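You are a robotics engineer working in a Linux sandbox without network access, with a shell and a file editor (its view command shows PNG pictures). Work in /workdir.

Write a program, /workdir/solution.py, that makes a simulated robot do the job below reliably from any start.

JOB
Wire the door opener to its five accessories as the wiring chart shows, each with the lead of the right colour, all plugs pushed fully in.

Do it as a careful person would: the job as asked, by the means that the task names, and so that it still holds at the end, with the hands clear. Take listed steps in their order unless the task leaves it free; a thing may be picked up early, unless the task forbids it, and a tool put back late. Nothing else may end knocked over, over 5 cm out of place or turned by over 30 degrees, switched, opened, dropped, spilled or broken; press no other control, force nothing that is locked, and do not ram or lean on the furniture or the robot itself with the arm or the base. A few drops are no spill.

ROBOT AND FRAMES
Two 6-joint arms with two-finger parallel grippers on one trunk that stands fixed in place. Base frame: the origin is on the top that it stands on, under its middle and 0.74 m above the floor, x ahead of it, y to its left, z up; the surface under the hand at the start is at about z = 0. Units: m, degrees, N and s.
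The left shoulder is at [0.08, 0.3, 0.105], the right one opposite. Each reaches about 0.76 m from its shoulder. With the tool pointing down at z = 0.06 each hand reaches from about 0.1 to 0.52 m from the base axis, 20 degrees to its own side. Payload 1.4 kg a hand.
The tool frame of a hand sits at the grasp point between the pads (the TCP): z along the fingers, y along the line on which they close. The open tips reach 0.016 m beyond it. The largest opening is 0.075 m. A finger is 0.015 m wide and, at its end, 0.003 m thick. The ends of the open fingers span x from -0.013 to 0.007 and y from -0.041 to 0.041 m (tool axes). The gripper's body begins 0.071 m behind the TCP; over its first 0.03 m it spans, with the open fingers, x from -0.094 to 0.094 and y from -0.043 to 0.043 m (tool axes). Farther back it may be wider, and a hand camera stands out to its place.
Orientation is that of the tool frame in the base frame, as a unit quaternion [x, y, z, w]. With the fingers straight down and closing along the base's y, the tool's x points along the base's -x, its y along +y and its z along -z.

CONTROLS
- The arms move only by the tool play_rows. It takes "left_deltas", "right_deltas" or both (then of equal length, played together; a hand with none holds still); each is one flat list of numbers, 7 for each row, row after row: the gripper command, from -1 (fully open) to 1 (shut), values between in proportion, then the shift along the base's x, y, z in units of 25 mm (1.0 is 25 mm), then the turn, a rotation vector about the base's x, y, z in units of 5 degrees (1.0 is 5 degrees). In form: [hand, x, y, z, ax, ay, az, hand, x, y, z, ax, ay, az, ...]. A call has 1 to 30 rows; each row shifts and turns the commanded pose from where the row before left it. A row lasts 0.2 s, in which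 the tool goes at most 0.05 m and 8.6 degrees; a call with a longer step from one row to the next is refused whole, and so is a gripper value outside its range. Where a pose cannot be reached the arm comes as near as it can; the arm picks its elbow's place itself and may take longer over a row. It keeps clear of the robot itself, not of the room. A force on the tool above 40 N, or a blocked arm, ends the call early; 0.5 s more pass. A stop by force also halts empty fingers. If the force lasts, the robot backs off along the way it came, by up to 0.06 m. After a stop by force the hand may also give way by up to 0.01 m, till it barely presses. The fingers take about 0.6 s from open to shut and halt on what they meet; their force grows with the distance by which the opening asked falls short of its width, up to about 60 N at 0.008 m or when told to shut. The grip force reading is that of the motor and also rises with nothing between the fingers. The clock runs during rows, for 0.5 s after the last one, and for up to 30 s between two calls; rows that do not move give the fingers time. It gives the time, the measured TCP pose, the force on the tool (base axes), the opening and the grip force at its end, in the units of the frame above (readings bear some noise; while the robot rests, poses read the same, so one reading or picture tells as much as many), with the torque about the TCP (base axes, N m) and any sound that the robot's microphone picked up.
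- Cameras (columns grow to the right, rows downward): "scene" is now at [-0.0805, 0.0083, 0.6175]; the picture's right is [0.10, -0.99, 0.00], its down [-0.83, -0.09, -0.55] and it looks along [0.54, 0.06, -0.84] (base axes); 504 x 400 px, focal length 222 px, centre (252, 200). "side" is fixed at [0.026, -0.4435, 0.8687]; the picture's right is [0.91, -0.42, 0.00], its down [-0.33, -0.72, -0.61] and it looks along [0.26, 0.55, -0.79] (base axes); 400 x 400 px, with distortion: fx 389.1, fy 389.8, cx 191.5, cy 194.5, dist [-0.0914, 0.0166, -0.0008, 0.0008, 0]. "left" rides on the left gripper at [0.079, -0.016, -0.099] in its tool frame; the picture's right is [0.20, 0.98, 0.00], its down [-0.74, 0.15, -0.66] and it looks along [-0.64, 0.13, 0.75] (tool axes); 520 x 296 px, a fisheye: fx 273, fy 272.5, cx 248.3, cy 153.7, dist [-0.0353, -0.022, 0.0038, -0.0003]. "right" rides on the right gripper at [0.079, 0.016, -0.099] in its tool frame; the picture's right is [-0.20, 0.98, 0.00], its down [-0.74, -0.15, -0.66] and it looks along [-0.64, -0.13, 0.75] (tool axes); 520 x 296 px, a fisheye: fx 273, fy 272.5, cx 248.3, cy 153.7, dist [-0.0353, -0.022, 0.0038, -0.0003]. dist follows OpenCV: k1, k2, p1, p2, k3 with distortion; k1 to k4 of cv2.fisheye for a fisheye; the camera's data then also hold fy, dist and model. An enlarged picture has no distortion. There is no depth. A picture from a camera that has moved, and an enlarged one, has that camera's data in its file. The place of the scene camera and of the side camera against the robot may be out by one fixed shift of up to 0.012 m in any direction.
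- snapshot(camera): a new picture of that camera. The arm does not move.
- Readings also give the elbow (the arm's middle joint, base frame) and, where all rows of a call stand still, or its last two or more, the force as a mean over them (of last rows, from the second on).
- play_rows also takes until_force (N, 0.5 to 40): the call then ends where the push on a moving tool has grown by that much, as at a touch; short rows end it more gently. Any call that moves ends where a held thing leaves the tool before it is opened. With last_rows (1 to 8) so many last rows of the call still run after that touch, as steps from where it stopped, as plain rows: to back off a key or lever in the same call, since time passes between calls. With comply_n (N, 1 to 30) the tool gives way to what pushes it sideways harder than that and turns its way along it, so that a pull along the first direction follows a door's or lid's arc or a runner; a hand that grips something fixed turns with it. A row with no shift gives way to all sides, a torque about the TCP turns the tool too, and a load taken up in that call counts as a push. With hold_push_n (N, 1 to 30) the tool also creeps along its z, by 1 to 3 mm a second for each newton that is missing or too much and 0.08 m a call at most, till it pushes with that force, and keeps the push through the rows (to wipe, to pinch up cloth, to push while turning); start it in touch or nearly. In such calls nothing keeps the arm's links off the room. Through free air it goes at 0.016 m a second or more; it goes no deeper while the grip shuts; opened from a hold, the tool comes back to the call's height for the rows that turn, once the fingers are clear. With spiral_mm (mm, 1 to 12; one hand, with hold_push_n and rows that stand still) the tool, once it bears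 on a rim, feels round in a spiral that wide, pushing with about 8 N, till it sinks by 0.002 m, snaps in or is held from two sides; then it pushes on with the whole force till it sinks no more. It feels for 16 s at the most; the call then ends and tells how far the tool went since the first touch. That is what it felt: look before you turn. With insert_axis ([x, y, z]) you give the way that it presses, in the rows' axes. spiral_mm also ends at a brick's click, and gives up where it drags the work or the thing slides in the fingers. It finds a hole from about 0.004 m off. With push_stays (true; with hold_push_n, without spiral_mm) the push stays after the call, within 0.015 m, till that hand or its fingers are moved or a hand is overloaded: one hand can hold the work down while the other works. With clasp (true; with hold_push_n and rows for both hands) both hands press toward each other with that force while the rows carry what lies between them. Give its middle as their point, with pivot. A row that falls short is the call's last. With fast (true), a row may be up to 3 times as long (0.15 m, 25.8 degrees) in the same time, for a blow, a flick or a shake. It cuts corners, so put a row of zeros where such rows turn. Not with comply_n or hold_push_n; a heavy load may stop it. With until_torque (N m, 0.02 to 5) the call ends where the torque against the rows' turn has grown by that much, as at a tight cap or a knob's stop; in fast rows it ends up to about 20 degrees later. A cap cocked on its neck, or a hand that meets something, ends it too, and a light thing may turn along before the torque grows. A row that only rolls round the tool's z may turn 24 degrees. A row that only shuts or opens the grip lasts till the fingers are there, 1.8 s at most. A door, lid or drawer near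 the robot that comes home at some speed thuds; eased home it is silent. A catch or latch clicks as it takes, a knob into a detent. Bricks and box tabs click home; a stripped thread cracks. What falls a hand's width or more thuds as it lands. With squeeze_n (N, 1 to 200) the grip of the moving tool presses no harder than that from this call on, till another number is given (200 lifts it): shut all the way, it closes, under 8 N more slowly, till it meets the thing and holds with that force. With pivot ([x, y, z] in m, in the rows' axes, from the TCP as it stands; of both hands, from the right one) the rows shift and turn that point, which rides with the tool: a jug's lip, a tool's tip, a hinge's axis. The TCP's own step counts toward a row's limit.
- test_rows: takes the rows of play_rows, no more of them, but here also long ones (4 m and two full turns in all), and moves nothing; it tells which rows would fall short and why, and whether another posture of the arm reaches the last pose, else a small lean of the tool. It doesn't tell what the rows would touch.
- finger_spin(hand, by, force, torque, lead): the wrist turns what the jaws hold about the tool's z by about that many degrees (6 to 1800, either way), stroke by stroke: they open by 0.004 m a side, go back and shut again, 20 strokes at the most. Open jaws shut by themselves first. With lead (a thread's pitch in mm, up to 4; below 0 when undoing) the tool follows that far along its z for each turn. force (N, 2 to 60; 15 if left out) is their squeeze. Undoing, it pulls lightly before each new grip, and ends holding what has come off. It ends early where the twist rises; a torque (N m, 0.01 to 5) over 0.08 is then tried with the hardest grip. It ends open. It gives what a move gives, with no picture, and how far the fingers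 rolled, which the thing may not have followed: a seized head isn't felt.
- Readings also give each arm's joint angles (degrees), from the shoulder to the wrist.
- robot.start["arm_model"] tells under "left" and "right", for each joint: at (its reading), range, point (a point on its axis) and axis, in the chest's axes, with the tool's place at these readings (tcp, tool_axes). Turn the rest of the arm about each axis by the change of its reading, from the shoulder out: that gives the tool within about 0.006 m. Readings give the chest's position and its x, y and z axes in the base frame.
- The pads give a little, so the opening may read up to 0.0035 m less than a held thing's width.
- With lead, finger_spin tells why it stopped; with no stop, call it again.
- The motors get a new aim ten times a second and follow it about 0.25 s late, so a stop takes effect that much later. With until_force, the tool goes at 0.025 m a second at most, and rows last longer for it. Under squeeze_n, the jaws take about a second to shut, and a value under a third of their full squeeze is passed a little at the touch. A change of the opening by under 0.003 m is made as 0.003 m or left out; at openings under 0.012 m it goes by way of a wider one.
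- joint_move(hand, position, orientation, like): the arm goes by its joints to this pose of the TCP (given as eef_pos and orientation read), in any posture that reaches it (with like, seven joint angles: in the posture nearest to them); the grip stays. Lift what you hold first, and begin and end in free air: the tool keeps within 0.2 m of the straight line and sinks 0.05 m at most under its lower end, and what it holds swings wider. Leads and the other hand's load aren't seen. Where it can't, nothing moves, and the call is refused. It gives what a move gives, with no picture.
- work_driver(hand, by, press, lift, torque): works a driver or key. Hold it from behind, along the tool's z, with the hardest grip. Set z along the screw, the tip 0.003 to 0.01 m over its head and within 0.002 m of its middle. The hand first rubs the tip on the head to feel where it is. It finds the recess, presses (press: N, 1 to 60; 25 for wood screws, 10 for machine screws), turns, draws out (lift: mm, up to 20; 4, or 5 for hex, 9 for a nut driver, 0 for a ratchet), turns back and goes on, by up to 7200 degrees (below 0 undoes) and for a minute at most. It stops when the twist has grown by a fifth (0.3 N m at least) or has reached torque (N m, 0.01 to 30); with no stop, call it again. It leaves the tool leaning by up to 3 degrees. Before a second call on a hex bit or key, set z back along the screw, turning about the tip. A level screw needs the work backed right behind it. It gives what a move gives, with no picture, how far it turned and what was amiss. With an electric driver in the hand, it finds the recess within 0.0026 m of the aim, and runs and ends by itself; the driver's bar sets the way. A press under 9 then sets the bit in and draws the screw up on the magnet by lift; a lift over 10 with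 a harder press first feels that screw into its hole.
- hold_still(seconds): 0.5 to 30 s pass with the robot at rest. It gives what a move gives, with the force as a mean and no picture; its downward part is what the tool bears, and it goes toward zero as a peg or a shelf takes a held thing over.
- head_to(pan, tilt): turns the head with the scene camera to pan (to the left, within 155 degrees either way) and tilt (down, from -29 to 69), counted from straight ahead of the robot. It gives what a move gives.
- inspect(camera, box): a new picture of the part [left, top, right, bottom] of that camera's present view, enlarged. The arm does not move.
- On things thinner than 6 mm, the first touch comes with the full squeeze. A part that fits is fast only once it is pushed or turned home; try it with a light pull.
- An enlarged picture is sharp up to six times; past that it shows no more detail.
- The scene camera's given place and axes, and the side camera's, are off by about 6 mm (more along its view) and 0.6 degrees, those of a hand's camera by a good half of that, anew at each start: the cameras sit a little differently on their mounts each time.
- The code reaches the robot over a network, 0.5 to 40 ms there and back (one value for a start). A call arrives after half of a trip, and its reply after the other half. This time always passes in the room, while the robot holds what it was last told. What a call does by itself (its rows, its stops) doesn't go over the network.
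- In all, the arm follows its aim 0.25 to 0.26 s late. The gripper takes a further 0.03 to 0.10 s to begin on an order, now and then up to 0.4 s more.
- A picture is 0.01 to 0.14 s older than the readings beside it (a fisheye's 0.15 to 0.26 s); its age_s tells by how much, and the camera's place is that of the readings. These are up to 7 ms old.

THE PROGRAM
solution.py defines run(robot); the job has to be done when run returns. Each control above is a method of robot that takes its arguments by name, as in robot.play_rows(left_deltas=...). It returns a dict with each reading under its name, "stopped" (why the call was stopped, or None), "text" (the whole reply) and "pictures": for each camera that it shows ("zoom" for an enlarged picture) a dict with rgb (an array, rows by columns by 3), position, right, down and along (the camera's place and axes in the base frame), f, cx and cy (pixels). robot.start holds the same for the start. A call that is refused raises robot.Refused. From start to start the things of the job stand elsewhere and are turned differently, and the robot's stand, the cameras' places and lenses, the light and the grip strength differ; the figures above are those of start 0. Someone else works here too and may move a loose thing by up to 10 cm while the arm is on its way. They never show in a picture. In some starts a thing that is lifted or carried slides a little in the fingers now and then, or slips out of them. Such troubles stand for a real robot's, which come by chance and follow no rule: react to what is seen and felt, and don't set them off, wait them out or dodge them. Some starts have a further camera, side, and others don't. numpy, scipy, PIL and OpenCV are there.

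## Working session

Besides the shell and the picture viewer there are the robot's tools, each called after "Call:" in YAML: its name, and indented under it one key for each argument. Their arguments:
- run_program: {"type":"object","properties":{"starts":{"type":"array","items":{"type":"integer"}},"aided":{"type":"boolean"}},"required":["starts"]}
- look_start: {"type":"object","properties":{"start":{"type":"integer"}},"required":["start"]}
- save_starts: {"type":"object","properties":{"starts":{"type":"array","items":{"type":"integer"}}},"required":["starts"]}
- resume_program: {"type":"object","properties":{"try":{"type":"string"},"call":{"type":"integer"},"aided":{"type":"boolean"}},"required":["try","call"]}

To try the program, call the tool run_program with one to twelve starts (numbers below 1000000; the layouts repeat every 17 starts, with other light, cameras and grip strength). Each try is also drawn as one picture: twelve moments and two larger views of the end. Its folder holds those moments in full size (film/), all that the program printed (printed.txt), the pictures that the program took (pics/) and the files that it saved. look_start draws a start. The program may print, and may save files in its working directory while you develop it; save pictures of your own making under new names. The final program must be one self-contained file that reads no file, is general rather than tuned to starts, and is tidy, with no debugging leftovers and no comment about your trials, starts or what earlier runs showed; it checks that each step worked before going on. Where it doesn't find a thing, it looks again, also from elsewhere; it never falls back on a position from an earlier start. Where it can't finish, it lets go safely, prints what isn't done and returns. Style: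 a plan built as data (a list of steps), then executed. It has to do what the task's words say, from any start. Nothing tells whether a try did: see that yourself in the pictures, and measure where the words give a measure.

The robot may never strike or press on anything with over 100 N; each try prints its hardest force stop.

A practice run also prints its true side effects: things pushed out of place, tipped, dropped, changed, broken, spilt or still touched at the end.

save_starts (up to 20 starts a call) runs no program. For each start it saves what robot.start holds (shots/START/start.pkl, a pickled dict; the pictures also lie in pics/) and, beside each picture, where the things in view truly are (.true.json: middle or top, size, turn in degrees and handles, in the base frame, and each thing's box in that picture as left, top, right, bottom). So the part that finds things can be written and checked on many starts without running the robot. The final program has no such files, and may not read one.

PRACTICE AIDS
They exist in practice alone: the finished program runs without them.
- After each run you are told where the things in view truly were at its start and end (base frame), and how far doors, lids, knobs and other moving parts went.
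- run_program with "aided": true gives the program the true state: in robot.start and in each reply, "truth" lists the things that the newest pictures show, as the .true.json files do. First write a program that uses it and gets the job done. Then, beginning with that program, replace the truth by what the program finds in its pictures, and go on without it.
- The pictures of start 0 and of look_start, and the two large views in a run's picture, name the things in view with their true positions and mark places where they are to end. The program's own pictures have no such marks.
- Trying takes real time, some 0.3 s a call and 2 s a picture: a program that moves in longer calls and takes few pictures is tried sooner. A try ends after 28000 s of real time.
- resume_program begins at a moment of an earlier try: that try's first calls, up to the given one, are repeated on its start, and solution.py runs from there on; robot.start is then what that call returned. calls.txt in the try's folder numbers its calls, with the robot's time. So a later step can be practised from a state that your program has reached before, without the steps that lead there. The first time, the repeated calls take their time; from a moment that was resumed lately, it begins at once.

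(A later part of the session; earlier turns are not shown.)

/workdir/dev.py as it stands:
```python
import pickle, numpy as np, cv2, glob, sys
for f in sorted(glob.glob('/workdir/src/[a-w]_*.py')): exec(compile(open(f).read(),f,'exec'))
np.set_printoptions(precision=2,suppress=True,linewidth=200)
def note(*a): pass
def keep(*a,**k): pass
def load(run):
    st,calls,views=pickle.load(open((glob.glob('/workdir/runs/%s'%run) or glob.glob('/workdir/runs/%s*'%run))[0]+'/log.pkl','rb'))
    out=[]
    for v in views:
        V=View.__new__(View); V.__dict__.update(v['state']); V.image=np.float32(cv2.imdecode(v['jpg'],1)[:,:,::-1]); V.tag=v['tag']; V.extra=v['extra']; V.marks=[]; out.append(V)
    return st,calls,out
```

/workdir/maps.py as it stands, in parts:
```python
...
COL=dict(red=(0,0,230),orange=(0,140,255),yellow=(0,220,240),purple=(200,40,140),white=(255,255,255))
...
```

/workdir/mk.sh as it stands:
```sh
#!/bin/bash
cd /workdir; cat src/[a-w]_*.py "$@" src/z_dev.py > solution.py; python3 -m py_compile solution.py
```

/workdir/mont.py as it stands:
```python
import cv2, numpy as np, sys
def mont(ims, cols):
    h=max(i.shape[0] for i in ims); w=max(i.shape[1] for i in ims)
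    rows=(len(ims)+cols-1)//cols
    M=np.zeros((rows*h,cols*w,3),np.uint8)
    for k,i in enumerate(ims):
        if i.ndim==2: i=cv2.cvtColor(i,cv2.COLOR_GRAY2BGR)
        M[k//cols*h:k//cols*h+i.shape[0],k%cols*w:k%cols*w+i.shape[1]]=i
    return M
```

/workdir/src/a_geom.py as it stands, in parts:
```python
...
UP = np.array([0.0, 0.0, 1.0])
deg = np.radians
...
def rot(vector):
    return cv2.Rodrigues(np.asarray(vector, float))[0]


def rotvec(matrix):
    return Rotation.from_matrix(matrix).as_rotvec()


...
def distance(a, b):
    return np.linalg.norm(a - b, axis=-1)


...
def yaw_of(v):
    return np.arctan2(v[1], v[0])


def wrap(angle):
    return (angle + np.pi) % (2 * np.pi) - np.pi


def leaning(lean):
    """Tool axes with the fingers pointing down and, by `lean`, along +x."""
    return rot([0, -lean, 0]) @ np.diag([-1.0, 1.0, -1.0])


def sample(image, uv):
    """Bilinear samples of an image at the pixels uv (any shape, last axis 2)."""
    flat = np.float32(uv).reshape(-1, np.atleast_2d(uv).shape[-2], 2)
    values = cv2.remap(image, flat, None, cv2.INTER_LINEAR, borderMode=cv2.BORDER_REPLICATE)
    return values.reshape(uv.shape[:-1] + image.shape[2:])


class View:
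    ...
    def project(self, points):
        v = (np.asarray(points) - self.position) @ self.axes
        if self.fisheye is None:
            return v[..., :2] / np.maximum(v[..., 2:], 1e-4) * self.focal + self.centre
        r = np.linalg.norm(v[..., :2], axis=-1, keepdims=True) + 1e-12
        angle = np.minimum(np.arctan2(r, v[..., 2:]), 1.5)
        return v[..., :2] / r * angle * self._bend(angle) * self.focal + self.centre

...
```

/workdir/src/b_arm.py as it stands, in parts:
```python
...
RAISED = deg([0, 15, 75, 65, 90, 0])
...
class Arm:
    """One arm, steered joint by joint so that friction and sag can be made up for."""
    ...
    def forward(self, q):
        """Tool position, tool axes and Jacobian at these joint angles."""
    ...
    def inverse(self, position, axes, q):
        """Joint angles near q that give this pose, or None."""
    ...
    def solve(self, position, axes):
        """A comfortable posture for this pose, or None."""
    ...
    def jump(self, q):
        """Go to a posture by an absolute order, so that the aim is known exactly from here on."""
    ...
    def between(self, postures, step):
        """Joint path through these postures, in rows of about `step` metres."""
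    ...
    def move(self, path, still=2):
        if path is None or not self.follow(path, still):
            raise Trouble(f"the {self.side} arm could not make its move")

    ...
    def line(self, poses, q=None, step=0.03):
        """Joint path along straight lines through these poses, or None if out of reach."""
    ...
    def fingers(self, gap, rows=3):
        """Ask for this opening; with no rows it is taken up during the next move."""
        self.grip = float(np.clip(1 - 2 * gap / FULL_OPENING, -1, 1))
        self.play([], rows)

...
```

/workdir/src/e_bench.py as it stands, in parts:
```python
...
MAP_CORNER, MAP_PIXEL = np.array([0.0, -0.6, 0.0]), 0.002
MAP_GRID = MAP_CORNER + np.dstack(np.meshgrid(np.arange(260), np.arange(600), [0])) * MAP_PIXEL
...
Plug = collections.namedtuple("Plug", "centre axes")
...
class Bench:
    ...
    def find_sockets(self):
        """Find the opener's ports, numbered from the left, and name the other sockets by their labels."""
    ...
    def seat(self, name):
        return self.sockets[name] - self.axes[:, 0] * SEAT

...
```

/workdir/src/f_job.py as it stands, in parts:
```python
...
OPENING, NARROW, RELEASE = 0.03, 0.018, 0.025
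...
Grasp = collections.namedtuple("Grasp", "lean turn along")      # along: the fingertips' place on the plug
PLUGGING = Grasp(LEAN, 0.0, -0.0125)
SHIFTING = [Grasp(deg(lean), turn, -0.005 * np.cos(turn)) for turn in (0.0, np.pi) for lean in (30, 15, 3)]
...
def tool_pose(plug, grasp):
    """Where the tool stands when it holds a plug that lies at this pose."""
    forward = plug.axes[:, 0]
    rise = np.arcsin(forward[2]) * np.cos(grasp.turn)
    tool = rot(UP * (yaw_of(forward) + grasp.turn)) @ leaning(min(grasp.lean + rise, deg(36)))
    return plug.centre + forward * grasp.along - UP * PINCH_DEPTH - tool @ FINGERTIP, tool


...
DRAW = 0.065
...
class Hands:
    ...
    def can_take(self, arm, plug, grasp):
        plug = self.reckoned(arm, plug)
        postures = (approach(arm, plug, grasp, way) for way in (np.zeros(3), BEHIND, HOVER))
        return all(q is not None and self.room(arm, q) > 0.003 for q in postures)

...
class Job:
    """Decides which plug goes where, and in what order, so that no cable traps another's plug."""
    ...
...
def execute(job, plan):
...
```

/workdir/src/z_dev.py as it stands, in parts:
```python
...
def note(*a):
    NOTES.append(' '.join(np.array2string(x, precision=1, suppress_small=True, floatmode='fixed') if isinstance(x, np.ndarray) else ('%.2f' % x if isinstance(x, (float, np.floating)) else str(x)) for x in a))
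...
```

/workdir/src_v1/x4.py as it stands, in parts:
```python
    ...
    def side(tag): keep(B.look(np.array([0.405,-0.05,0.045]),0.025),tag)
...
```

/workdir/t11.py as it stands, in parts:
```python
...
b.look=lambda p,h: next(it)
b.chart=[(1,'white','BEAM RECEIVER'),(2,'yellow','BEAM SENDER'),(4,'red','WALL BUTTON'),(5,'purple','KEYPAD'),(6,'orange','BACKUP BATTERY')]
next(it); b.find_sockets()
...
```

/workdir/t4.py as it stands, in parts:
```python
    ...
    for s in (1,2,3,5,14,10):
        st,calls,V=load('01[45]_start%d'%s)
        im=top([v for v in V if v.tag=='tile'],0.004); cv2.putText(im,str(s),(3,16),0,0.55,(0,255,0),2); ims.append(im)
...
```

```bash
            buried = [end for other in later for end in self.loose_ends(other)
                      if self.bench.under_arch([lead], end.plug.centre, ARCH_MARGIN)]
            if not buried:
                return
            self.shift(min(buried, key=lambda end: (self.covered(end), (self.best_move(end) or [9])[0])))

    # ------------------------------------------------ plugging in

    def plug_in(self, lead, count):
        """Go on until `count` ends of this lead are home."""
        bench, hands = self.bench, self.hands
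        for move in range(MOVES):
            self.look_over([lead])
            if self.done(lead) >= count:
                return
            half_in = sorted(bench.standing & set(lead.sockets) - self.seated)
            ends = self.loose_ends(lead)
            if half_in:
                self.finish(lead, half_in[0])
                continue
            if not ends:
                raise Trouble(f"could not find a loose {lead.colour} plug")

            def drag(end):
                return sum(self.strain(mate, mate.plug.centre, bench.seat(end.socket))
                           for mate in ends if mate is not end)

            end = min(ends, key=lambda e: drag(e) + 0.01 * self.covered(e) + 0.01 * (not hands.server(e.plug, e.socket))
                      + 0.001 * distance(e.mate, bench.seat(e.socket)))
            arm = hands.server(end.plug, end.socket)
            note("-- ends", *[x for e in ends for x in (e.socket, drag(e), bool(self.covered(e)))])  #DBG
            if drag(end) > 0.03 and move < 2:
                self.shift(min(ends, key=lambda e: (self.best_move(e) or [9])[0]))
            elif arm is None or self.covered(end) and move < 3:
                self.shift(end)
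            else:
                self.connect(arm, end)
        raise Trouble(f"could not lay the {lead.colour} lead ready")

    def connect(self, arm, end):
        hands = self.hands
        note("-- connect", end.lead.colour, end.socket, arm.side)  #DBG
        self.up_to_date = False
        hands.sight(arm, end.socket)
        self.awkward = end.plug.centre
        hands.take(arm, end.lead.colour, end.plug, PLUGGING)
        hands.lift()
        hands.bring_before(end.socket)
        self.awkward, arm.snapped = None, False
        hands.enter(end.socket)
        if not hands.push_home():
            raise Trouble(f"the plug did not snap home in {end.socket}")
        self.seated.add(end.socket)
        hands.let_go(arm)

    def finish(self, lead, name):
        """Push home a plug that was left standing in its socket."""
        hands, bench = self.hands, self.bench
        arm = hands.nearest(bench.sockets[name])[0]
        note("-- finish", name)  #DBG
        self.up_to_date = False
        hands.take(arm, lead.colour, Plug(bench.seat(name) - bench.axes[:, 0] * 0.003, bench.axes), PLUGGING)
        arm.snapped = False
        if hands.push_home() or hands.sticks():
            self.seated.add(name)
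        hands.let_go(arm)

    # ------------------------------------------------ the plan

    def preparation(self):
        steps = [(f"get the {arm.side} arm ready", self.hands.ready, (arm,)) for arm in self.hands.arms]
        return steps + [("read the chart and find the sockets", self.survey, ())]

    def wiring(self):
        """The steps for all the leads that are not yet in at both ends."""
        self.look_over(self.bench.leads)
        self.choose_order()
        return [step for lead in self.order for step in (
            (f"make room for the {lead.colour} lead", self.make_room, (lead,)),
            (f"plug in one end of the {lead.colour} lead", self.plug_in, (lead, 1)),
            (f"plug in the other end of the {lead.colour} lead", self.plug_in, (lead, 2)))]

    def left_to_do(self):
        return [f"the {lead.colour} lead is not plugged into {name}"
                for lead in self.bench.leads for name in lead.sockets if name not in self.seated]


def execute(job, plan):
    """Carry out the steps; one that fails is tried again. Gives those that did not work out."""
    failed = []
    for title, action, arguments in plan:
        for _ in range(ATTEMPTS):
            note("==", title, REC.time)  #DBG
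            try:
                action(*arguments)
                break
            except Trouble as trouble:
                reason = trouble
                note("TROUBLE", trouble); print("trouble:", int(REC.time), trouble)  #DBG
                job.hands.recover()
        else:
            failed.append(f"could not {title}: {reason}")
    return failed


def run(robot):
    job = Job(robot)
    failed = execute(job, job.preparation())
    if not failed:
        for _ in range(ROUNDS):
            plan = []
            with contextlib.suppress(Trouble):
                plan = job.wiring()
            failed = execute(job, plan)
    job.hands.recover()
    for line in failed + job.left_to_do():
        print("Not done:", line)
EOF
cat > e3.py <<'EOF'
from ed import *
sub(B, '''        self.tint = np.ones(3)
''', '''        self.peek = np.array([-0.026, -0.005 * self.outward, -0.004])   # a pin here leaves its socket in view
        self.tint = np.ones(3)
''')
sub(F, '''        return arm.snapped

''', '''        return arm.snapped

    def sticks(self):
        """A light pull on a plug in its socket: one that is home stays there."""
        held, arm = self.held, self.held.arm
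        before = held.pose()
        arm.push(arm.q, -before.axes[:, 0] * 8, held.tip)
        moved = distance(held.pose().centre, before.centre)
        arm.relax()
        return moved < 0.008

''')
sub(Z, "        self.last = robot.start\n", "        self.last = robot.start; self.time = 0.0\n")
sub(Z, "            self.last = r\n", "            self.last = r; self.time = r.get('time', self.time)\n")
EOF
python3 e3.py; ./mk.sh; python3 - <<'EOF'
import pickle
st,calls,V=pickle.load(open('/workdir/runs/017_start0/log.pkl','rb'))
for n,k,r in calls:
    if r.get('stopped') and 'outside' in r['stopped']: print(r['stopped']); print(r['text']); break
EOF
ls runs/015_start1; grep -c . runs/015_start1/notes.txt; ls runs | grep 014
```

```text
stopped in row 8 (left hand): the arm was blocked (hand on something outside); the commanded pose is now the measured one
time: 117.7
left_eef_pos: [0.3896, 0.245, 0.0566]
left_orientation: [0.004, 0.959, -0.002, 0.283]
left_ft_force: [1.3, -0.8, -3.0]
left_mean force: [-19.98, 1.18, -1.01]
left_torque: [0.05, 0.21, 0.0]
left_finger_gap: 0.0141
left_gripper_force: 59.8
left_joint angles: [11.1, -3.4, 0.0, 127.1, 23.8, 95.7, 9.1]
left_elbow: [0.0641, 0.2988, 0.369]
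right_eef_pos: [0.0906, -0.7167, 0.1914]
right_orientation: [0.654, 0.709, -0.178, 0.194]
right_ft_force: [0.6, 0.2, -0.8]
right_mean force: [0.19, 0.07, -0.31]
right_torque: [-0.03, 0.04, -0.02]
right_finger_gap: 0.0401
right_gripper_force: 0.1
right_joint angles: [-85.9, 15.0, 0.0, 74.9, 59.5, 89.7, -0.3]
right_elbow: [0.0662, -0.388, 0.3599]
left joints allow a turn about the tool's z of: [130.0, -110.0]
chest position: [0.0002, 0.0001, 0.1052]
chest axes: [[1.0, -0.0001, -0.0001], [0.0001, 1.0, 0.0], [0.0001, 0.0, 1.0]]
head pan, tilt: [0.0, 50.1]
heard: snap
stops so far: 3
stopped in row 8 (left hand): the arm was blocked (hand on something outside); the commanded pose is now the measured one
calls.txt
film
film.png
log.pkl
notes.txt
pics
printed.txt
solution.py
10
014_start10
```

```bash
cd /workdir && cat > t12.py <<'EOF'
from dev import *
import dev,time,json
from maps import COL
from mont import *
class R: pass
class REC: time=0
dev.REC=REC
ims=[]
S=520
def px(p): return (int((0.5-p[1])*S),int((0.46-p[0])*S))
def curve(p,q):
    t=np.linspace(0,1,60)[:,None]; a,b=p.centre-p.axes[:,0]*0.024,q.centre-q.axes[:,0]*0.024
    for k in np.arange(0.02,0.3,0.005):
        B=(1-t)**3*a+3*t*(1-t)**2*(a-p.axes[:,0]*k)+3*t*t*(1-t)*(b-q.axes[:,0]*k)+t**3*b
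        if np.linalg.norm(np.diff(B,axis=0),axis=1).sum()>0.32: break
    return np.vstack([p.centre+p.axes[:,0]*0.014,B,q.centre+q.axes[:,0]*0.014])
for s in map(int,sys.argv[1:]):
    st,calls,V=load('01[45]_start%d'%s)
    r=R(); r.start=st; job=Job(r); b=job.bench
    tiles=[v for v in V if v.tag=='tile']
    if len(tiles)!=4: print(s,len(tiles)); 
    it=itertools.cycle(tiles); b.look=lambda p,h: next(it); b.whole=tiles[0]
    b.chart=[(1,'white','BEAM RECEIVER'),(2,'yellow','BEAM SENDER'),(4,'red','WALL BUTTON'),(5,'purple','KEYPAD'),(6,'orange','BACKUP BATTERY')]
    b.find_sockets()
    table=np.array(list(itertools.product(np.linspace(0.2, 0.38, 20), np.linspace(0.0, 0.25, 30), [0]))); t=np.median(sample(tiles[1].image,tiles[1].project(table)),0); b.tint=t/t.mean()
    b.scan()
    im=np.full((int(0.42*S),S,3),110,np.uint8)
    for y in (0.3,-0.3,0): cv2.circle(im,px((0.08*(y!=0),y)),int(0.04*S),(60,60,60),-1)
    P={l:list(b.loose[l.colour]) for l in b.leads}
    if any(len(p)!=2 for p in P.values()): print(s,'MISSING'); continue
    for l in b.leads:
        for n in l.sockets: cv2.circle(im,px(b.sockets[n]),4,COL[l.colour],-1)
        cv2.polylines(im,[np.int32([px(q) for q in curve(*P[l])])],False,COL[l.colour],1,cv2.LINE_AA)
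        for p in P[l]: cv2.line(im,px(p.centre-p.axes[:,0]*0.012),px(p.centre+p.axes[:,0]*0.012),COL[l.colour],6)
    log=[]
    def scan():
        for l in b.leads:
            b.loose[l.colour]=[p for p in P[l] if p.centre[2]<0.03]
            m=np.ones(MAP_GRID.shape[:2],np.uint8); cv2.polylines(m,[np.int32((curve(*P[l])-MAP_CORNER)[:,:2]/MAP_PIXEL)],False,0,2)
            b.gaps[l.colour]=cv2.distanceTransform(m,cv2.DIST_L2,5)*MAP_PIXEL
    b.scan=scan; job.hands.park=lambda a: None; job.hands.recover=lambda: None
    def put(colour,plug,new):
        l=[l for l in b.leads if l.colour==colour][0]; i=[p is plug for p in P[l]].index(True); P[l][i]=new
        m=P[l][1-i]; d=distance(m.centre,new.centre)
        if d>0.25 and m.centre[2]<0.03: log.append('DRAG%d'%(d*1000))
    def move_plug(arm,colour,plug,grasp,place):
        put(colour,plug,place); log.append('(%s %s %d)'%(colour[0],arm.side[0],np.degrees(grasp.lean+grasp.turn)))
        cv2.arrowedLine(im,px(plug.centre),px(place.centre),COL[colour],2,cv2.LINE_AA,0,0.1); cv2.line(im,px(place.centre),px(place.centre+place.axes[:,0]*0.025),(0,0,0),2)
    def connect(arm,end):
        put(end.lead.colour,end.plug,Plug(b.seat(end.socket),b.axes)); job.seated.add(end.socket); b.standing.add(end.socket); job.up_to_date=False
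        log.append(end.lead.colour[0].upper()+'LR'[end.side<0].lower())
    def draw(end):
        log.append('[draw %s]'%end.lead.colour); job.up_to_date=False; put(end.lead.colour,end.plug,Plug(end.plug.centre-end.plug.axes[:,0]*DRAW,end.plug.axes))
    job.hands.move_plug=move_plug; job.connect=connect; job.draw_clear=draw
    job.up_to_date=True
    t0=time.time(); f=execute(job,job.wiring())
    print(s,' '.join(log),f,'%.0fs'%(time.time()-t0))
    cv2.putText(im,str(s)+' '+''.join(l.colour[0] for l in job.order),(3,16),0,0.55,(0,255,0),2); ims.append(im)
cv2.imwrite('v/a.png',mont(ims,3))
EOF
rm -f v/a.png; python3 t12.py 0 1 2 3 4 5 6 7 8 9 10 12 14
```

```text
Traceback (most recent call last):
  File "/workdir/t12.py", line 56, in <module>
    t0=time.time(); f=execute(job,job.wiring())
                      ~~~~~~~^^^^^^^^^^^^^^^^^^
  File "/workdir/src/f_job.py", line 749, in execute
    action(*arguments)
    ~~~~~~^^^^^^^^^^^^
  File "/workdir/src/f_job.py", line 673, in plug_in
    self.finish(lead, half_in[0])
    ~~~~~~~~~~~^^^^^^^^^^^^^^^^^^
  File "/workdir/src/f_job.py", line 716, in finish
    hands.take(arm, lead.colour, Plug(bench.seat(name) - bench.axes[:, 0] * 0.003, bench.axes), PLUGGING)
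    ~~~~~~~~~~^^^^^^^^^^^^^^^^^^^^^^^^^^^^^^^^^^^^^^^^^^^^^^^^^^^^^^^^^^^^^^^^^^^^^^^^^^^^^^^^^^^^^^^^^^^
  File "/workdir/src/f_job.py", line 290, in take
    self.take_bearings(arm, plug.centre)
    ~~~~~~~~~~~~~~~~~~^^^^^^^^^^^^^^^^^^
  File "/workdir/src/f_job.py", line 240, in take_bearings
    self.sight(arm, min(free, key=lambda name: distance(self.bench.sockets[name], near)))
    ~~~~~~~~~~^^^^^^^^^^^^^^^^^^^^^^^^^^^^^^^^^^^^^^^^^^^^^^^^^^^^^^^^^^^^^^^^^^^^^^^^^^^
  File "/workdir/src/f_job.py", line 253, in sight
    self.travel(arm, arm.solve(guess + axes @ stand, axes @ leaning(LEAN)))
    ~~~~~~~~~~~^^^^^^^^^^^^^^^^^^^^^^^^^^^^^^^^^^^^^^^^^^^^^^^^^^^^^^^^^^^^
  File "/workdir/src/f_job.py", line 204, in travel
    arm.move(path)
    ~~~~~~~~^^^^^^
  File "/workdir/src/b_arm.py", line 169, in move
    if path is None or not self.follow(path, still):
                           ~~~~~~~~~~~^^^^^^^^^^^^^
  File "/workdir/src/b_arm.py", line 147, in follow
    if not self.play(aims, still):
           ~~~~~~~~~^^^^^^^^^^^^^
  File "/workdir/src/b_arm.py", line 117, in play
    reply = self.robot.play_rows(**{self.side + "_deltas": flat}, **options)
            ^^^^^^^^^^^^^^^^^^^^
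AttributeError: 'R' object has no attribute 'play_rows'
```

View /workdir/v/a.png

```text
The path /workdir/v/a.png does not exist. Please provide a valid path.
```

```bash
cd /workdir && sed -i 's/^    b.scan()$/    b.scan(); print(s,"standing",b.standing,"not empty",set(b.sockets)-b.empty,[round(float(max([x[0] for v in tiles if v.inside(v.project(p),20) for x in find_rings(v,p,b.axes,(-0.02,0.02),(-0.02,0.02))]+[0])),2) for p in b.sockets.values()], b.sockets["port 1"]); b.standing=set()/' t12.py; python3 t12.py 0 1 2 3 4 5 6 7 8 9 10 12 14
```

```text
0 standing set() not empty set() [0.94, 0.94, 0.95, 0.95, 0.93, 0.94, 0.95, 0.95, 0.95, 0.92, 0.94] [0.42 0.14 0.05]Traceback (most recent call last):
  File "/workdir/t12.py", line 56, in <module>
    t0=time.time(); f=execute(job,job.wiring())
                      ~~~~~~~^^^^^^^^^^^^^^^^^^
  File "/workdir/src/f_job.py", line 749, in execute
    action(*arguments)
    ~~~~~~^^^^^^^^^^^^
  File "/workdir/src/f_job.py", line 673, in plug_in
    self.finish(lead, half_in[0])
    ~~~~~~~~~~~^^^^^^^^^^^^^^^^^^
  File "/workdir/src/f_job.py", line 716, in finish
    hands.take(arm, lead.colour, Plug(bench.seat(name) - bench.axes[:, 0] * 0.003, bench.axes), PLUGGING)
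    ~~~~~~~~~~^^^^^^^^^^^^^^^^^^^^^^^^^^^^^^^^^^^^^^^^^^^^^^^^^^^^^^^^^^^^^^^^^^^^^^^^^^^^^^^^^^^^^^^^^^^
  File "/workdir/src/f_job.py", line 290, in take
    self.take_bearings(arm, plug.centre)
    ~~~~~~~~~~~~~~~~~~^^^^^^^^^^^^^^^^^^
  File "/workdir/src/f_job.py", line 240, in take_bearings
    self.sight(arm, min(free, key=lambda name: distance(self.bench.sockets[name], near)))
    ~~~~~~~~~~^^^^^^^^^^^^^^^^^^^^^^^^^^^^^^^^^^^^^^^^^^^^^^^^^^^^^^^^^^^^^^^^^^^^^^^^^^^
  File "/workdir/src/f_job.py", line 253, in sight
    self.travel(arm, arm.solve(guess + axes @ stand, axes @ leaning(LEAN)))
    ~~~~~~~~~~~^^^^^^^^^^^^^^^^^^^^^^^^^^^^^^^^^^^^^^^^^^^^^^^^^^^^^^^^^^^^
  File "/workdir/src/f_job.py", line 204, in travel
    arm.move(path)
    ~~~~~~~~^^^^^^
  File "/workdir/src/b_arm.py", line 169, in move
    if path is None or not self.follow(path, still):
                           ~~~~~~~~~~~^^^^^^^^^^^^^
  File "/workdir/src/b_arm.py", line 147, in follow
    if not self.play(aims, still):
           ~~~~~~~~~^^^^^^^^^^^^^
  File "/workdir/src/b_arm.py", line 117, in play
    reply = self.robot.play_rows(**{self.side + "_deltas": flat}, **options)
            ^^^^^^^^^^^^^^^^^^^^
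AttributeError: 'R' object has no attribute 'play_rows'
```

View /workdir/v/a.png

```text
The path /workdir/v/a.png does not exist. Please provide a valid path.
```

```bash
cd /workdir && sed -i 's/b.standing=set()$/b.standing=set(); b.empty=set()/' t12.py; python3 t12.py 0 1 2 3 4 5 6 7 8 9 10 12 14
```

```text
0 standing set() not empty set() [0.94, 0.94, 0.95, 0.95, 0.93, 0.94, 0.95, 0.95, 0.95, 0.92, 0.94] [0.42 0.14 0.05]
0 (p l 29) Rr Rl Or Ol Pl Pr (y l 29) Wr Wl Yr Yl [] 1s
1 standing set() not empty set() [0.94, 0.95, 0.95, 0.95, 0.96, 0.95, 0.94, 0.95, 0.94, 0.94, 0.93] [0.41 0.1  0.05]
1 (y l 29) Wr Wl (p r 29) Rr Rl (o r 14) Or Ol Pl Pr Yr Yl [] 1s
2 standing set() not empty set() [0.93, 0.93, 0.94, 0.94, 0.92, 0.93, 0.93, 0.92, 0.92, 0.93, 0.92] [0.43 0.09 0.05]
2 (y l 29) (w l 29) Wl Wr (o r 29) Pl Pr Rl Rr Yr Yl Or Ol [] 1s
3 standing set() not empty set() [0.95, 0.95, 0.95, 0.94, 0.94, 0.95, 0.94, 0.93, 0.95, 0.95, 0.93] [0.42 0.05 0.05]
3 (p r 29) Rr Rl Or Ol Pl Pr (w l 29) Wl Wr Yr (y l 29) Yl [] 1s
4 standing set() not empty set() [0.94, 0.94, 0.93, 0.94, 0.94, 0.92, 0.93, 0.94, 0.93, 0.94, 0.92] [0.41 0.1  0.05]
trouble: 0 could not lay the orange lead ready
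4 Rr Rl [draw orange] [draw orange] [draw orange] [draw orange] DRAG278 [draw orange] DRAG340 [draw orange] DRAG402 (o r 183) Or Ol (p l 29) (p r 29) Pl Pr (w l 29) Yr Yl Wl Wr [] 19s
5 standing set() not empty set() [0.95, 0.94, 0.94, 0.95, 0.95, 0.94, 0.95, 0.94, 0.96, 0.94, 0.93] [0.41 0.09 0.05]
trouble: 0 could not lay the white lead ready
trouble: 0 could not lay the orange lead ready
5 (y l 29) (w l 29) [draw white] [draw white] DRAG255 [draw white] DRAG291 [draw white] DRAG337 [draw white] DRAG387 [draw white] DRAG442 [draw white] DRAG499 (w l 183) Wl Wr (r r 29) (p r 29) Pl Pr Yr Yl Rl Rr Or [draw orange] [draw orange] [draw orange] [draw orange] [draw orange] [draw orange] (o r 183) Ol [] 4s
6 standing set() not empty set() [0.96, 0.95, 0.95, 0.95, 0.96, 0.96, 0.95, 0.93, 0.94, 0.95, 0.94] [0.42 0.1  0.05]
trouble: 0 could not lay the white lead ready
trouble: 0 could not lay the white lead ready
trouble: 0 could not lay the white lead ready
trouble: 0 could not lay the white lead ready
trouble: 0 could not lay the white lead ready
trouble: 0 could not lay the white lead ready
6 Rl Rr (p l 29) (p r 29) Pl Pr Yr Yl (w l 29) [draw white] [draw white] [draw white] [draw white] DRAG290 [draw white] DRAG354 [draw white] DRAG417 [draw white] DRAG482 [draw white] DRAG546 [draw white] DRAG611 [draw white] DRAG675 [draw white] DRAG740 [draw white] DRAG805 [draw white] DRAG870 [draw white] DRAG934 [draw white] DRAG999 [draw white] DRAG1064 [draw white] DRAG1129 [draw white] DRAG1194 [draw white] DRAG1259 [draw white] DRAG1324 [draw white] DRAG1389 [draw white] DRAG1453 [draw white] DRAG1518 [draw white] DRAG1583 [draw white] DRAG1648 [draw white] DRAG1713 [draw white] DRAG1778 [draw white] DRAG1843 [draw white] DRAG1908 [draw white] DRAG1973 [draw white] DRAG2038 [draw white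] DRAG2103 [draw white] DRAG2168 [draw white] DRAG2233 [draw white] DRAG2298 Or (o r 14) Ol ['could not plug in one end of the white lead: could not lay the white lead ready', 'could not plug in the other end of the white lead: could not lay the white lead ready'] 6s
7 standing set() not empty set() [0.94, 0.94, 0.94, 0.93, 0.92, 0.94, 0.94, 0.93, 0.93, 0.93, 0.92] [0.42 0.09 0.05]
7 (y l 29) (w l 29) Wr (w l 14) Wl (p r 29) Rr Rl Or Ol (p r 29) Pl Pr Yr Yl [] 1s
8 standing set() not empty set() [0.94, 0.93, 0.95, 0.94, 0.94, 0.95, 0.94, 0.92, 0.94, 0.95, 0.92] [0.42 0.04 0.05]
8 (y r 29) Rl (r r 14) Rr (p r 29) (p r 29) Pl Pr (y l 29) (w l 29) (w l 3) Wr Wl Yr Yl Or Ol [] 2s
9 standing set() not empty set() [0.95, 0.95, 0.96, 0.94, 0.95, 0.94, 0.95, 0.96, 0.94, 0.95, 0.94] [0.42 0.09 0.05]
9 (p r 29) Rl Rr Pl Pr Yr Yl (w l 29) (w l 29) DRAG291 Wr Wl Or Ol [] 1s
10 standing set() not empty set() [0.94, 0.94, 0.95, 0.95, 0.94, 0.94, 0.94, 0.95, 0.91, 0.94, 0.92] [0.41 0.1  0.05]
trouble: 0 could not lay the orange lead ready
trouble: 0 could not lay the orange lead ready
trouble: 0 could not lay the orange lead ready
10 Rr Rl (p l 29) (p l 29) Pl Pr Yr Yl (w l 29) (w l 29) DRAG307 Wr Wl Or [draw orange] [draw orange] [draw orange] [draw orange] [draw orange] [draw orange] [draw orange] [draw orange] [draw orange] [draw orange] [draw orange] [draw orange] [draw orange] [draw orange] [draw orange] [draw orange] [draw orange] [draw orange] ['could not plug in the other end of the orange lead: could not lay the orange lead ready'] 10s
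12 standing set() not empty set() [0.95, 0.95, 0.95, 0.94, 0.94, 0.94, 0.94, 0.95, 0.92, 0.95, 0.93] [0.43 0.1  0.05]
trouble: 0 could not lay the white lead ready
12 (p r 29) Rr Rl Pl Pr Yr Yl (w l 29) [draw white] [draw white] [draw white] DRAG250 [draw white] DRAG310 [draw white] DRAG372 [draw white] DRAG435 (w l 195) Wl Wr (o r 3) Or Ol [] 2s
14 standing set() not empty set() [0.95, 0.95, 0.94, 0.95, 0.94, 0.95, 0.93, 0.95, 0.94, 0.95, 0.94] [0.42 0.1  0.05]
trouble: 0 could not lay the red lead ready
14 (y l 29) (w l 29) (w l 14) Wl Wr [draw red] Or Ol (p r 29) Pl Pr Yr Yl [draw red] [draw red] [draw red] DRAG280 [draw red] DRAG342 [draw red] DRAG405 [draw red] DRAG468 [draw red] DRAG532 (r r 195) Rr Rl [] 2s
```

View /workdir/v/a.png

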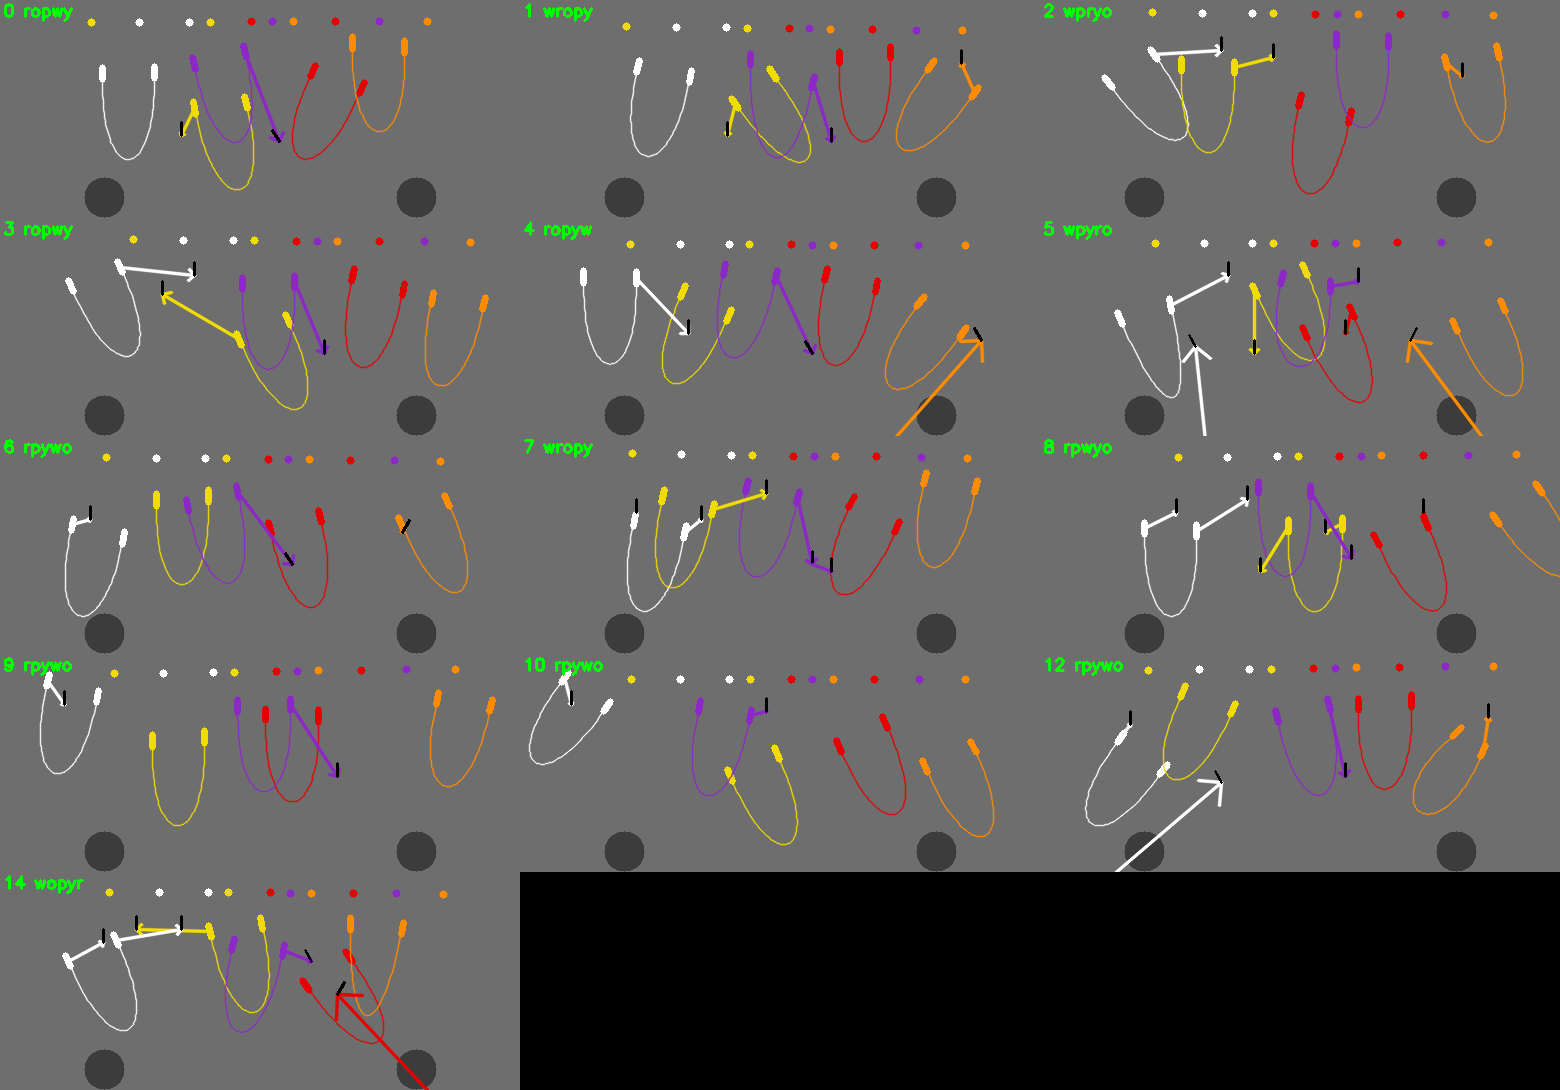

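```bash
cd /workdir && cat > t13.py <<'EOF'
from dev import *
class R: pass
st,calls,V=load('015_start0')
r=R(); r.start=st; job=Job(r); b=job.bench; H=job.hands
tiles=[v for v in V if v.tag=='tile']; it=itertools.cycle(tiles); b.look=lambda p,h: next(it); b.whole=tiles[0]; b.find_sockets()
L,Rr=H.arms
print(np.degrees(L.limits).T)
def why(arm,plug,g):
    position,tool=tool_pose(plug,g)
    wrist = position - 0.2 * tool[:, 2] - arm.points[0]
    q = arm.inverse(position, tool, np.r_[-arm.outward * yaw_of(wrist), deg([10, 110, 40, 90, 0])])
    if q is None: return 'x'
    if np.hypot(*wrist[:2])<0.085: return 'w'
    q[5]=wrap(q[5])
    m=np.minimum(q-arm.limits[:,0],arm.limits[:,1]-q)
    if m.min()<deg(5): return str(m.argmin()+1)
    if q[2]<deg(35): return 'e'
    return '.' if H.can_take(arm,plug,g) else 'r'
ys=np.arange(0.5,-0.3,-0.025)
for yaw in (0,35,-35):
  print('yaw',yaw)
  for x in np.arange(0.36,0.13,-0.025):
    print('%.3f'%x,' | '.join(''.join(why(L,Plug(np.array([x,y,0.0075]),rot(UP*deg(yaw))),g) for y in ys) for g in (PLUGGING,SHIFTING[1],SHIFTING[2],Grasp(deg(-12),0,0))))
EOF
python3 t13.py
```

```text
[[-148.  -88.    2.  -88.    2. -118.]
 [ 173.  118.  175.   88.  178.  118.]]
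yaw 0
0.360 ...........................xxxxx | .........................exxxxxx | ....rrrrrrrrrrrrrrrrrrrrxxxxxxxx | ....rrrrrrrrrrrrrrr444xxxxxxxxxx
0.335 ...........................exxxx | ..........................xxxxxx | ....rrrrrrrrrrrrrrrrrrrrexxxxxxx | ....rrrrrrrrrrrrrrrrr44xxxxxxxxx
0.310 ............................xxxx | ..........................exxxxx | .........................4xxxxxx | ....rrrrrrrrrrrrrrrrrr44xxxxxxxx
0.285 .....rrrrrrr................xxxx | ......rrrrr................xxxxx | ..........................xxxxxx | .....r.r.r.rrr.........44xxxxxxx
0.260 .....rrrwrrr................exxx | .....rrrrrrr...............exxxx | .....rrrrrrr..............4xxxxx | ........................4xxxxxxx
0.235 ....rrwwwwwrr...............exxx | ....rrrrrrrrr...............xxxx | ....rrrrrrrrr..............xxxxx | ......rrrrr..............4xxxxxx
0.210 ....rwwwwwwwr.....rrrrrr.....xxx | ....rrrrrrrrr...............xxxx | ....rrrrrrrrr..............4xxxx | ....rrrrrrrrr.............4xxxxx
0.185 ....rwwwwwwwr.....rrrrrr.....xxx | ...rrrrwwwrrr.....rrrrrr....4xxx | ....rrrrrrrrr...............xxxx | ....rrrrrrrrr.............4xxxxx
0.160 ....rwwwwwwwr....rrrrrrr.....xxx | ....rrwwwwwrr.....rrrrrr....4xxx | ....rrrrrrrrr.....rrrrrr....xxxx | ...rrrrrrrrrrr.............4xxxx
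0.135 ....rrwwwwwrr....rrrrrrr.....xxx | ...rrwwwwwwwrr...rrrrrrrr...exxx | ...rrrwwwwwrr.....rrrrrr....4xxx | ...rrrrrrrrrrr.....rrrr....4xxxx
yaw 35
0.360 ........................4xxxxxxx | .........................xxxxxxx | .....rrrrrrrrrrrrrrrrrrrrxxxxxxx | ......rrrrrrrrrrrrrrrrrr4xxxxxxx
0.335 ........................4xxxxxxx | .........................4xxxxxx | ......rrrrrrrrrrrrrrrrrrr4xxxxxx | ......rrrrrrrrrrrrrrrrrrr4xxxxxx
0.310 .........................4xxxxxx | ..........................xxxxxx | ..........................xxxxxx | .......rrrrrrrrrrrrrrrrrrr4xxxxx
0.285 ....rrr..................4xxxxxx | ..........................4xxxxx | ...........................xxxxx | ........r...r..............xxxxx
0.260 ...rrrr.r................4xxxxxx | ....rrrrr.................4xxxxx | .....rrr...................4xxxx | ............................xxxx
0.235 .rrrrwwrr................4xxxxxx | ...rrrrrr..................xxxxx | ....rrrrrr..................xxxx | ......rrr...................exxx
0.210 .rrwwwwwr..r.....rr...66644xxxxx | .rrrrrrrrr.................4xxxx | ..rrrrrrrrr.................xxxx | ....rrrrrrr..................xxx
0.185 rrrwwwwwwrr.r...rrr66666644xxxxx | .rrrrrwwrrr.......rr......r4xxxx | .rrrrrrrrrrr...............r4xxx | ...rrrrrrrr..................exx
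0.160 .rwwwwwwwrrrr.r666666666664xxxxx | .rrrrwwwwwrr....rrrrr.....64xxxx | .rrrrrrrrrr.......rrr......rrxxx | ..rrrrrrrrrr................rrxx
0.135 .rrwwwwwwrr6666666666666664xxxxx | .rrrwwwwwwr.r..rrrrrr6666666xxxx | .rrrrrwwwwr.r....rrrrr....rrrxxx | ..rrrrrrrrrr.......rrr.....rrr4x
yaw -35
0.360 .............................xxx | ..........................xxxxxx | ....rrrrrrrrrrrrrrrrrrr4xxxxxxxx | ..rrrrrrrrrrrrrrrr44xxxxxxxxxxxx
0.335 .............................exx | ..........................exxxxx | .....rrrrrrrrrrrrrrrrrrrxxxxxxxx | ...rrrrrrrrrrrrrrrr44xxxxxxxxxxx
0.310 ..............................xx | ...........................xxxxx | .........................xxxxxxx | ....rrrrrrrrrrrrrrrr44xxxxxxxxxx
0.285 ..........rrr.................ex | ...........................exxxx | .........................4xxxxxx | ......r..rr..........44xxxxxxxxx
0.260 ..........rrrr................ex | ........rrrrr...............xxxx | .........rrr..............xxxxxx | ......................4xxxxxxxxx
0.235 ........rrwwrrrr...............x | ........rrrrrr..............xxxx | .......rrrrrr.............4xxxxx | ........rrr...........44xxxxxxxx
0.210 ......rrrwwwwwrr.......rr......x | .......rrrrrrrrr............exxx | .......rrrrrrrr............xxxxx | ......rrrrrrr..........44xxxxxxx
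0.185 ......rrwwwwwwrrr.....rrrr.....x | ......rrrwwrrrrr.......r.....xxx | ......rrrrrrrrrr...........xxxxx | .....rrrrrrrrr..........4xxxxxxx
0.160 66...rrrwwwwwww......rrrrrr....x | ......rwwwwwrrrr.....rrrr....xxx | ....r.rrrrrrrrrr.....rrr...4xxxx | ....r.rrrrrrrrr.........4xxxxxxx
0.135 666666rrwwwwwwr.....rrrrrrrr..rx | ....r.rwwwwwwrrr....rrrrrrr..xxx | ....r.rwwwwrrrrr....rrrrr..exxxx | .....rrrrrrrrrr......rr..4xxxxxx
```

```bash
cd /workdir && cat > src/x6.py <<'EOF'

def run(robot):
    import re
    arm = Arm(robot, 'left')
    arm.move(arm.between([RAISED], 0.035), 0); arm.jump(RAISED)
    arm.fingers(OPENING, 2)
    arm.move(arm.between([arm.solve(np.array([0.31,0.3,0.11]), leaning(deg(20)))], 0.035))
    first = True
    for lean in (30, 15, 3, -12, -25):
        for y, yaw in ((0.3,0),(0.26,0),(0.34,0),(0.22,0),(0.3,30),(0.0,0),(0.0,-30)):
            p0, r0, _ = arm.forward(arm.aim)
            rows = []
            xs = np.arange(0.33, 0.06, -0.01)
            for x in xs:
                p, r = tool_pose(Plug(np.array([x, y, 0.0075]), rot(UP*deg(yaw))), Grasp(deg(lean), 0.0, 0.0))
                rows.append(np.r_[arm.grip, (p-p0)/0.025, rotvec(r@r0.T)/deg(5)]); p0, r0 = p, r
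            rep = robot.test_rows(left_deltas=[float(v) for v in np.concatenate(rows)])
            note(lean, y, yaw, rep['text'][:700].replace('\n',' / '))
EOF
./mk.sh src/x6.py
```

```text
(no output)
```

Call:
run_program:
  starts: [0]
  aided: true

```text
start 0: the program ran to its end; ended at 6 s after 39 calls; force stops 0; side effects: none; picture: runs/018_start0/film.png
truly, at the start (base frame, m): yellow lead middle [0.161, 0.079, 0.003]; yellow plug middle [0.261, 0.04, 0.008], turned -83.0 degrees; yellow plug middle [0.25, 0.139, 0.008], turned -83.0 degrees; white lead middle [0.222, 0.265, 0.003]; white plug middle [0.319, 0.217, 0.008], turned -89.0 degrees; white plug middle [0.316, 0.317, 0.008], turned -89.0 degrees; red lead middle [0.215, -0.102, 0.003]; red plug middle [0.321, -0.087, 0.008], turned -110.0 degrees; red plug middle [0.287, -0.181, 0.008], turned -110.0 degrees; purple lead middle [0.254, 0.071, 0.003]; purple plug middle [0.336, 0.142, 0.008], turned -77.0 degrees; purple plug middle [0.358, 0.044, 0.008], turned -77.0 degrees; orange lead middle [0.275, -0.207, 0.003]; orange plug middle [0.373, -0.163, 0.008], turned -94.0 degrees; orange plug middle [0.366, -0.263, 0.008], turned -94.0 degrees; wiring chart middle [0.66, 0.119, 0.168], turned -85.0 degrees
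truly, at the end (base frame, m): yellow lead middle [0.161, 0.079, 0.003]; yellow plug middle [0.261, 0.04, 0.008], turned -83.0 degrees; yellow plug middle [0.25, 0.139, 0.008], turned -83.0 degrees; white lead middle [0.222, 0.265, 0.003]; white plug middle [0.319, 0.217, 0.008], turned -89.0 degrees; white plug middle [0.316, 0.317, 0.008], turned -89.0 degrees; red lead middle [0.215, -0.102, 0.003]; red plug middle [0.321, -0.087, 0.008], turned -110.0 degrees; red plug middle [0.287, -0.181, 0.008], turned -110.0 degrees; purple lead middle [0.254, 0.071, 0.003]; purple plug middle [0.336, 0.142, 0.008], turned -77.0 degrees; purple plug middle [0.358, 0.044, 0.008], turned -77.0 degrees; orange lead middle [0.275, -0.207, 0.003]; orange plug middle [0.373, -0.163, 0.008], turned -94.0 degrees; orange plug middle [0.366, -0.263, 0.008], turned -94.0 degrees; wiring chart middle [0.66, 0.119, 0.168], turned -85.0 degrees
```

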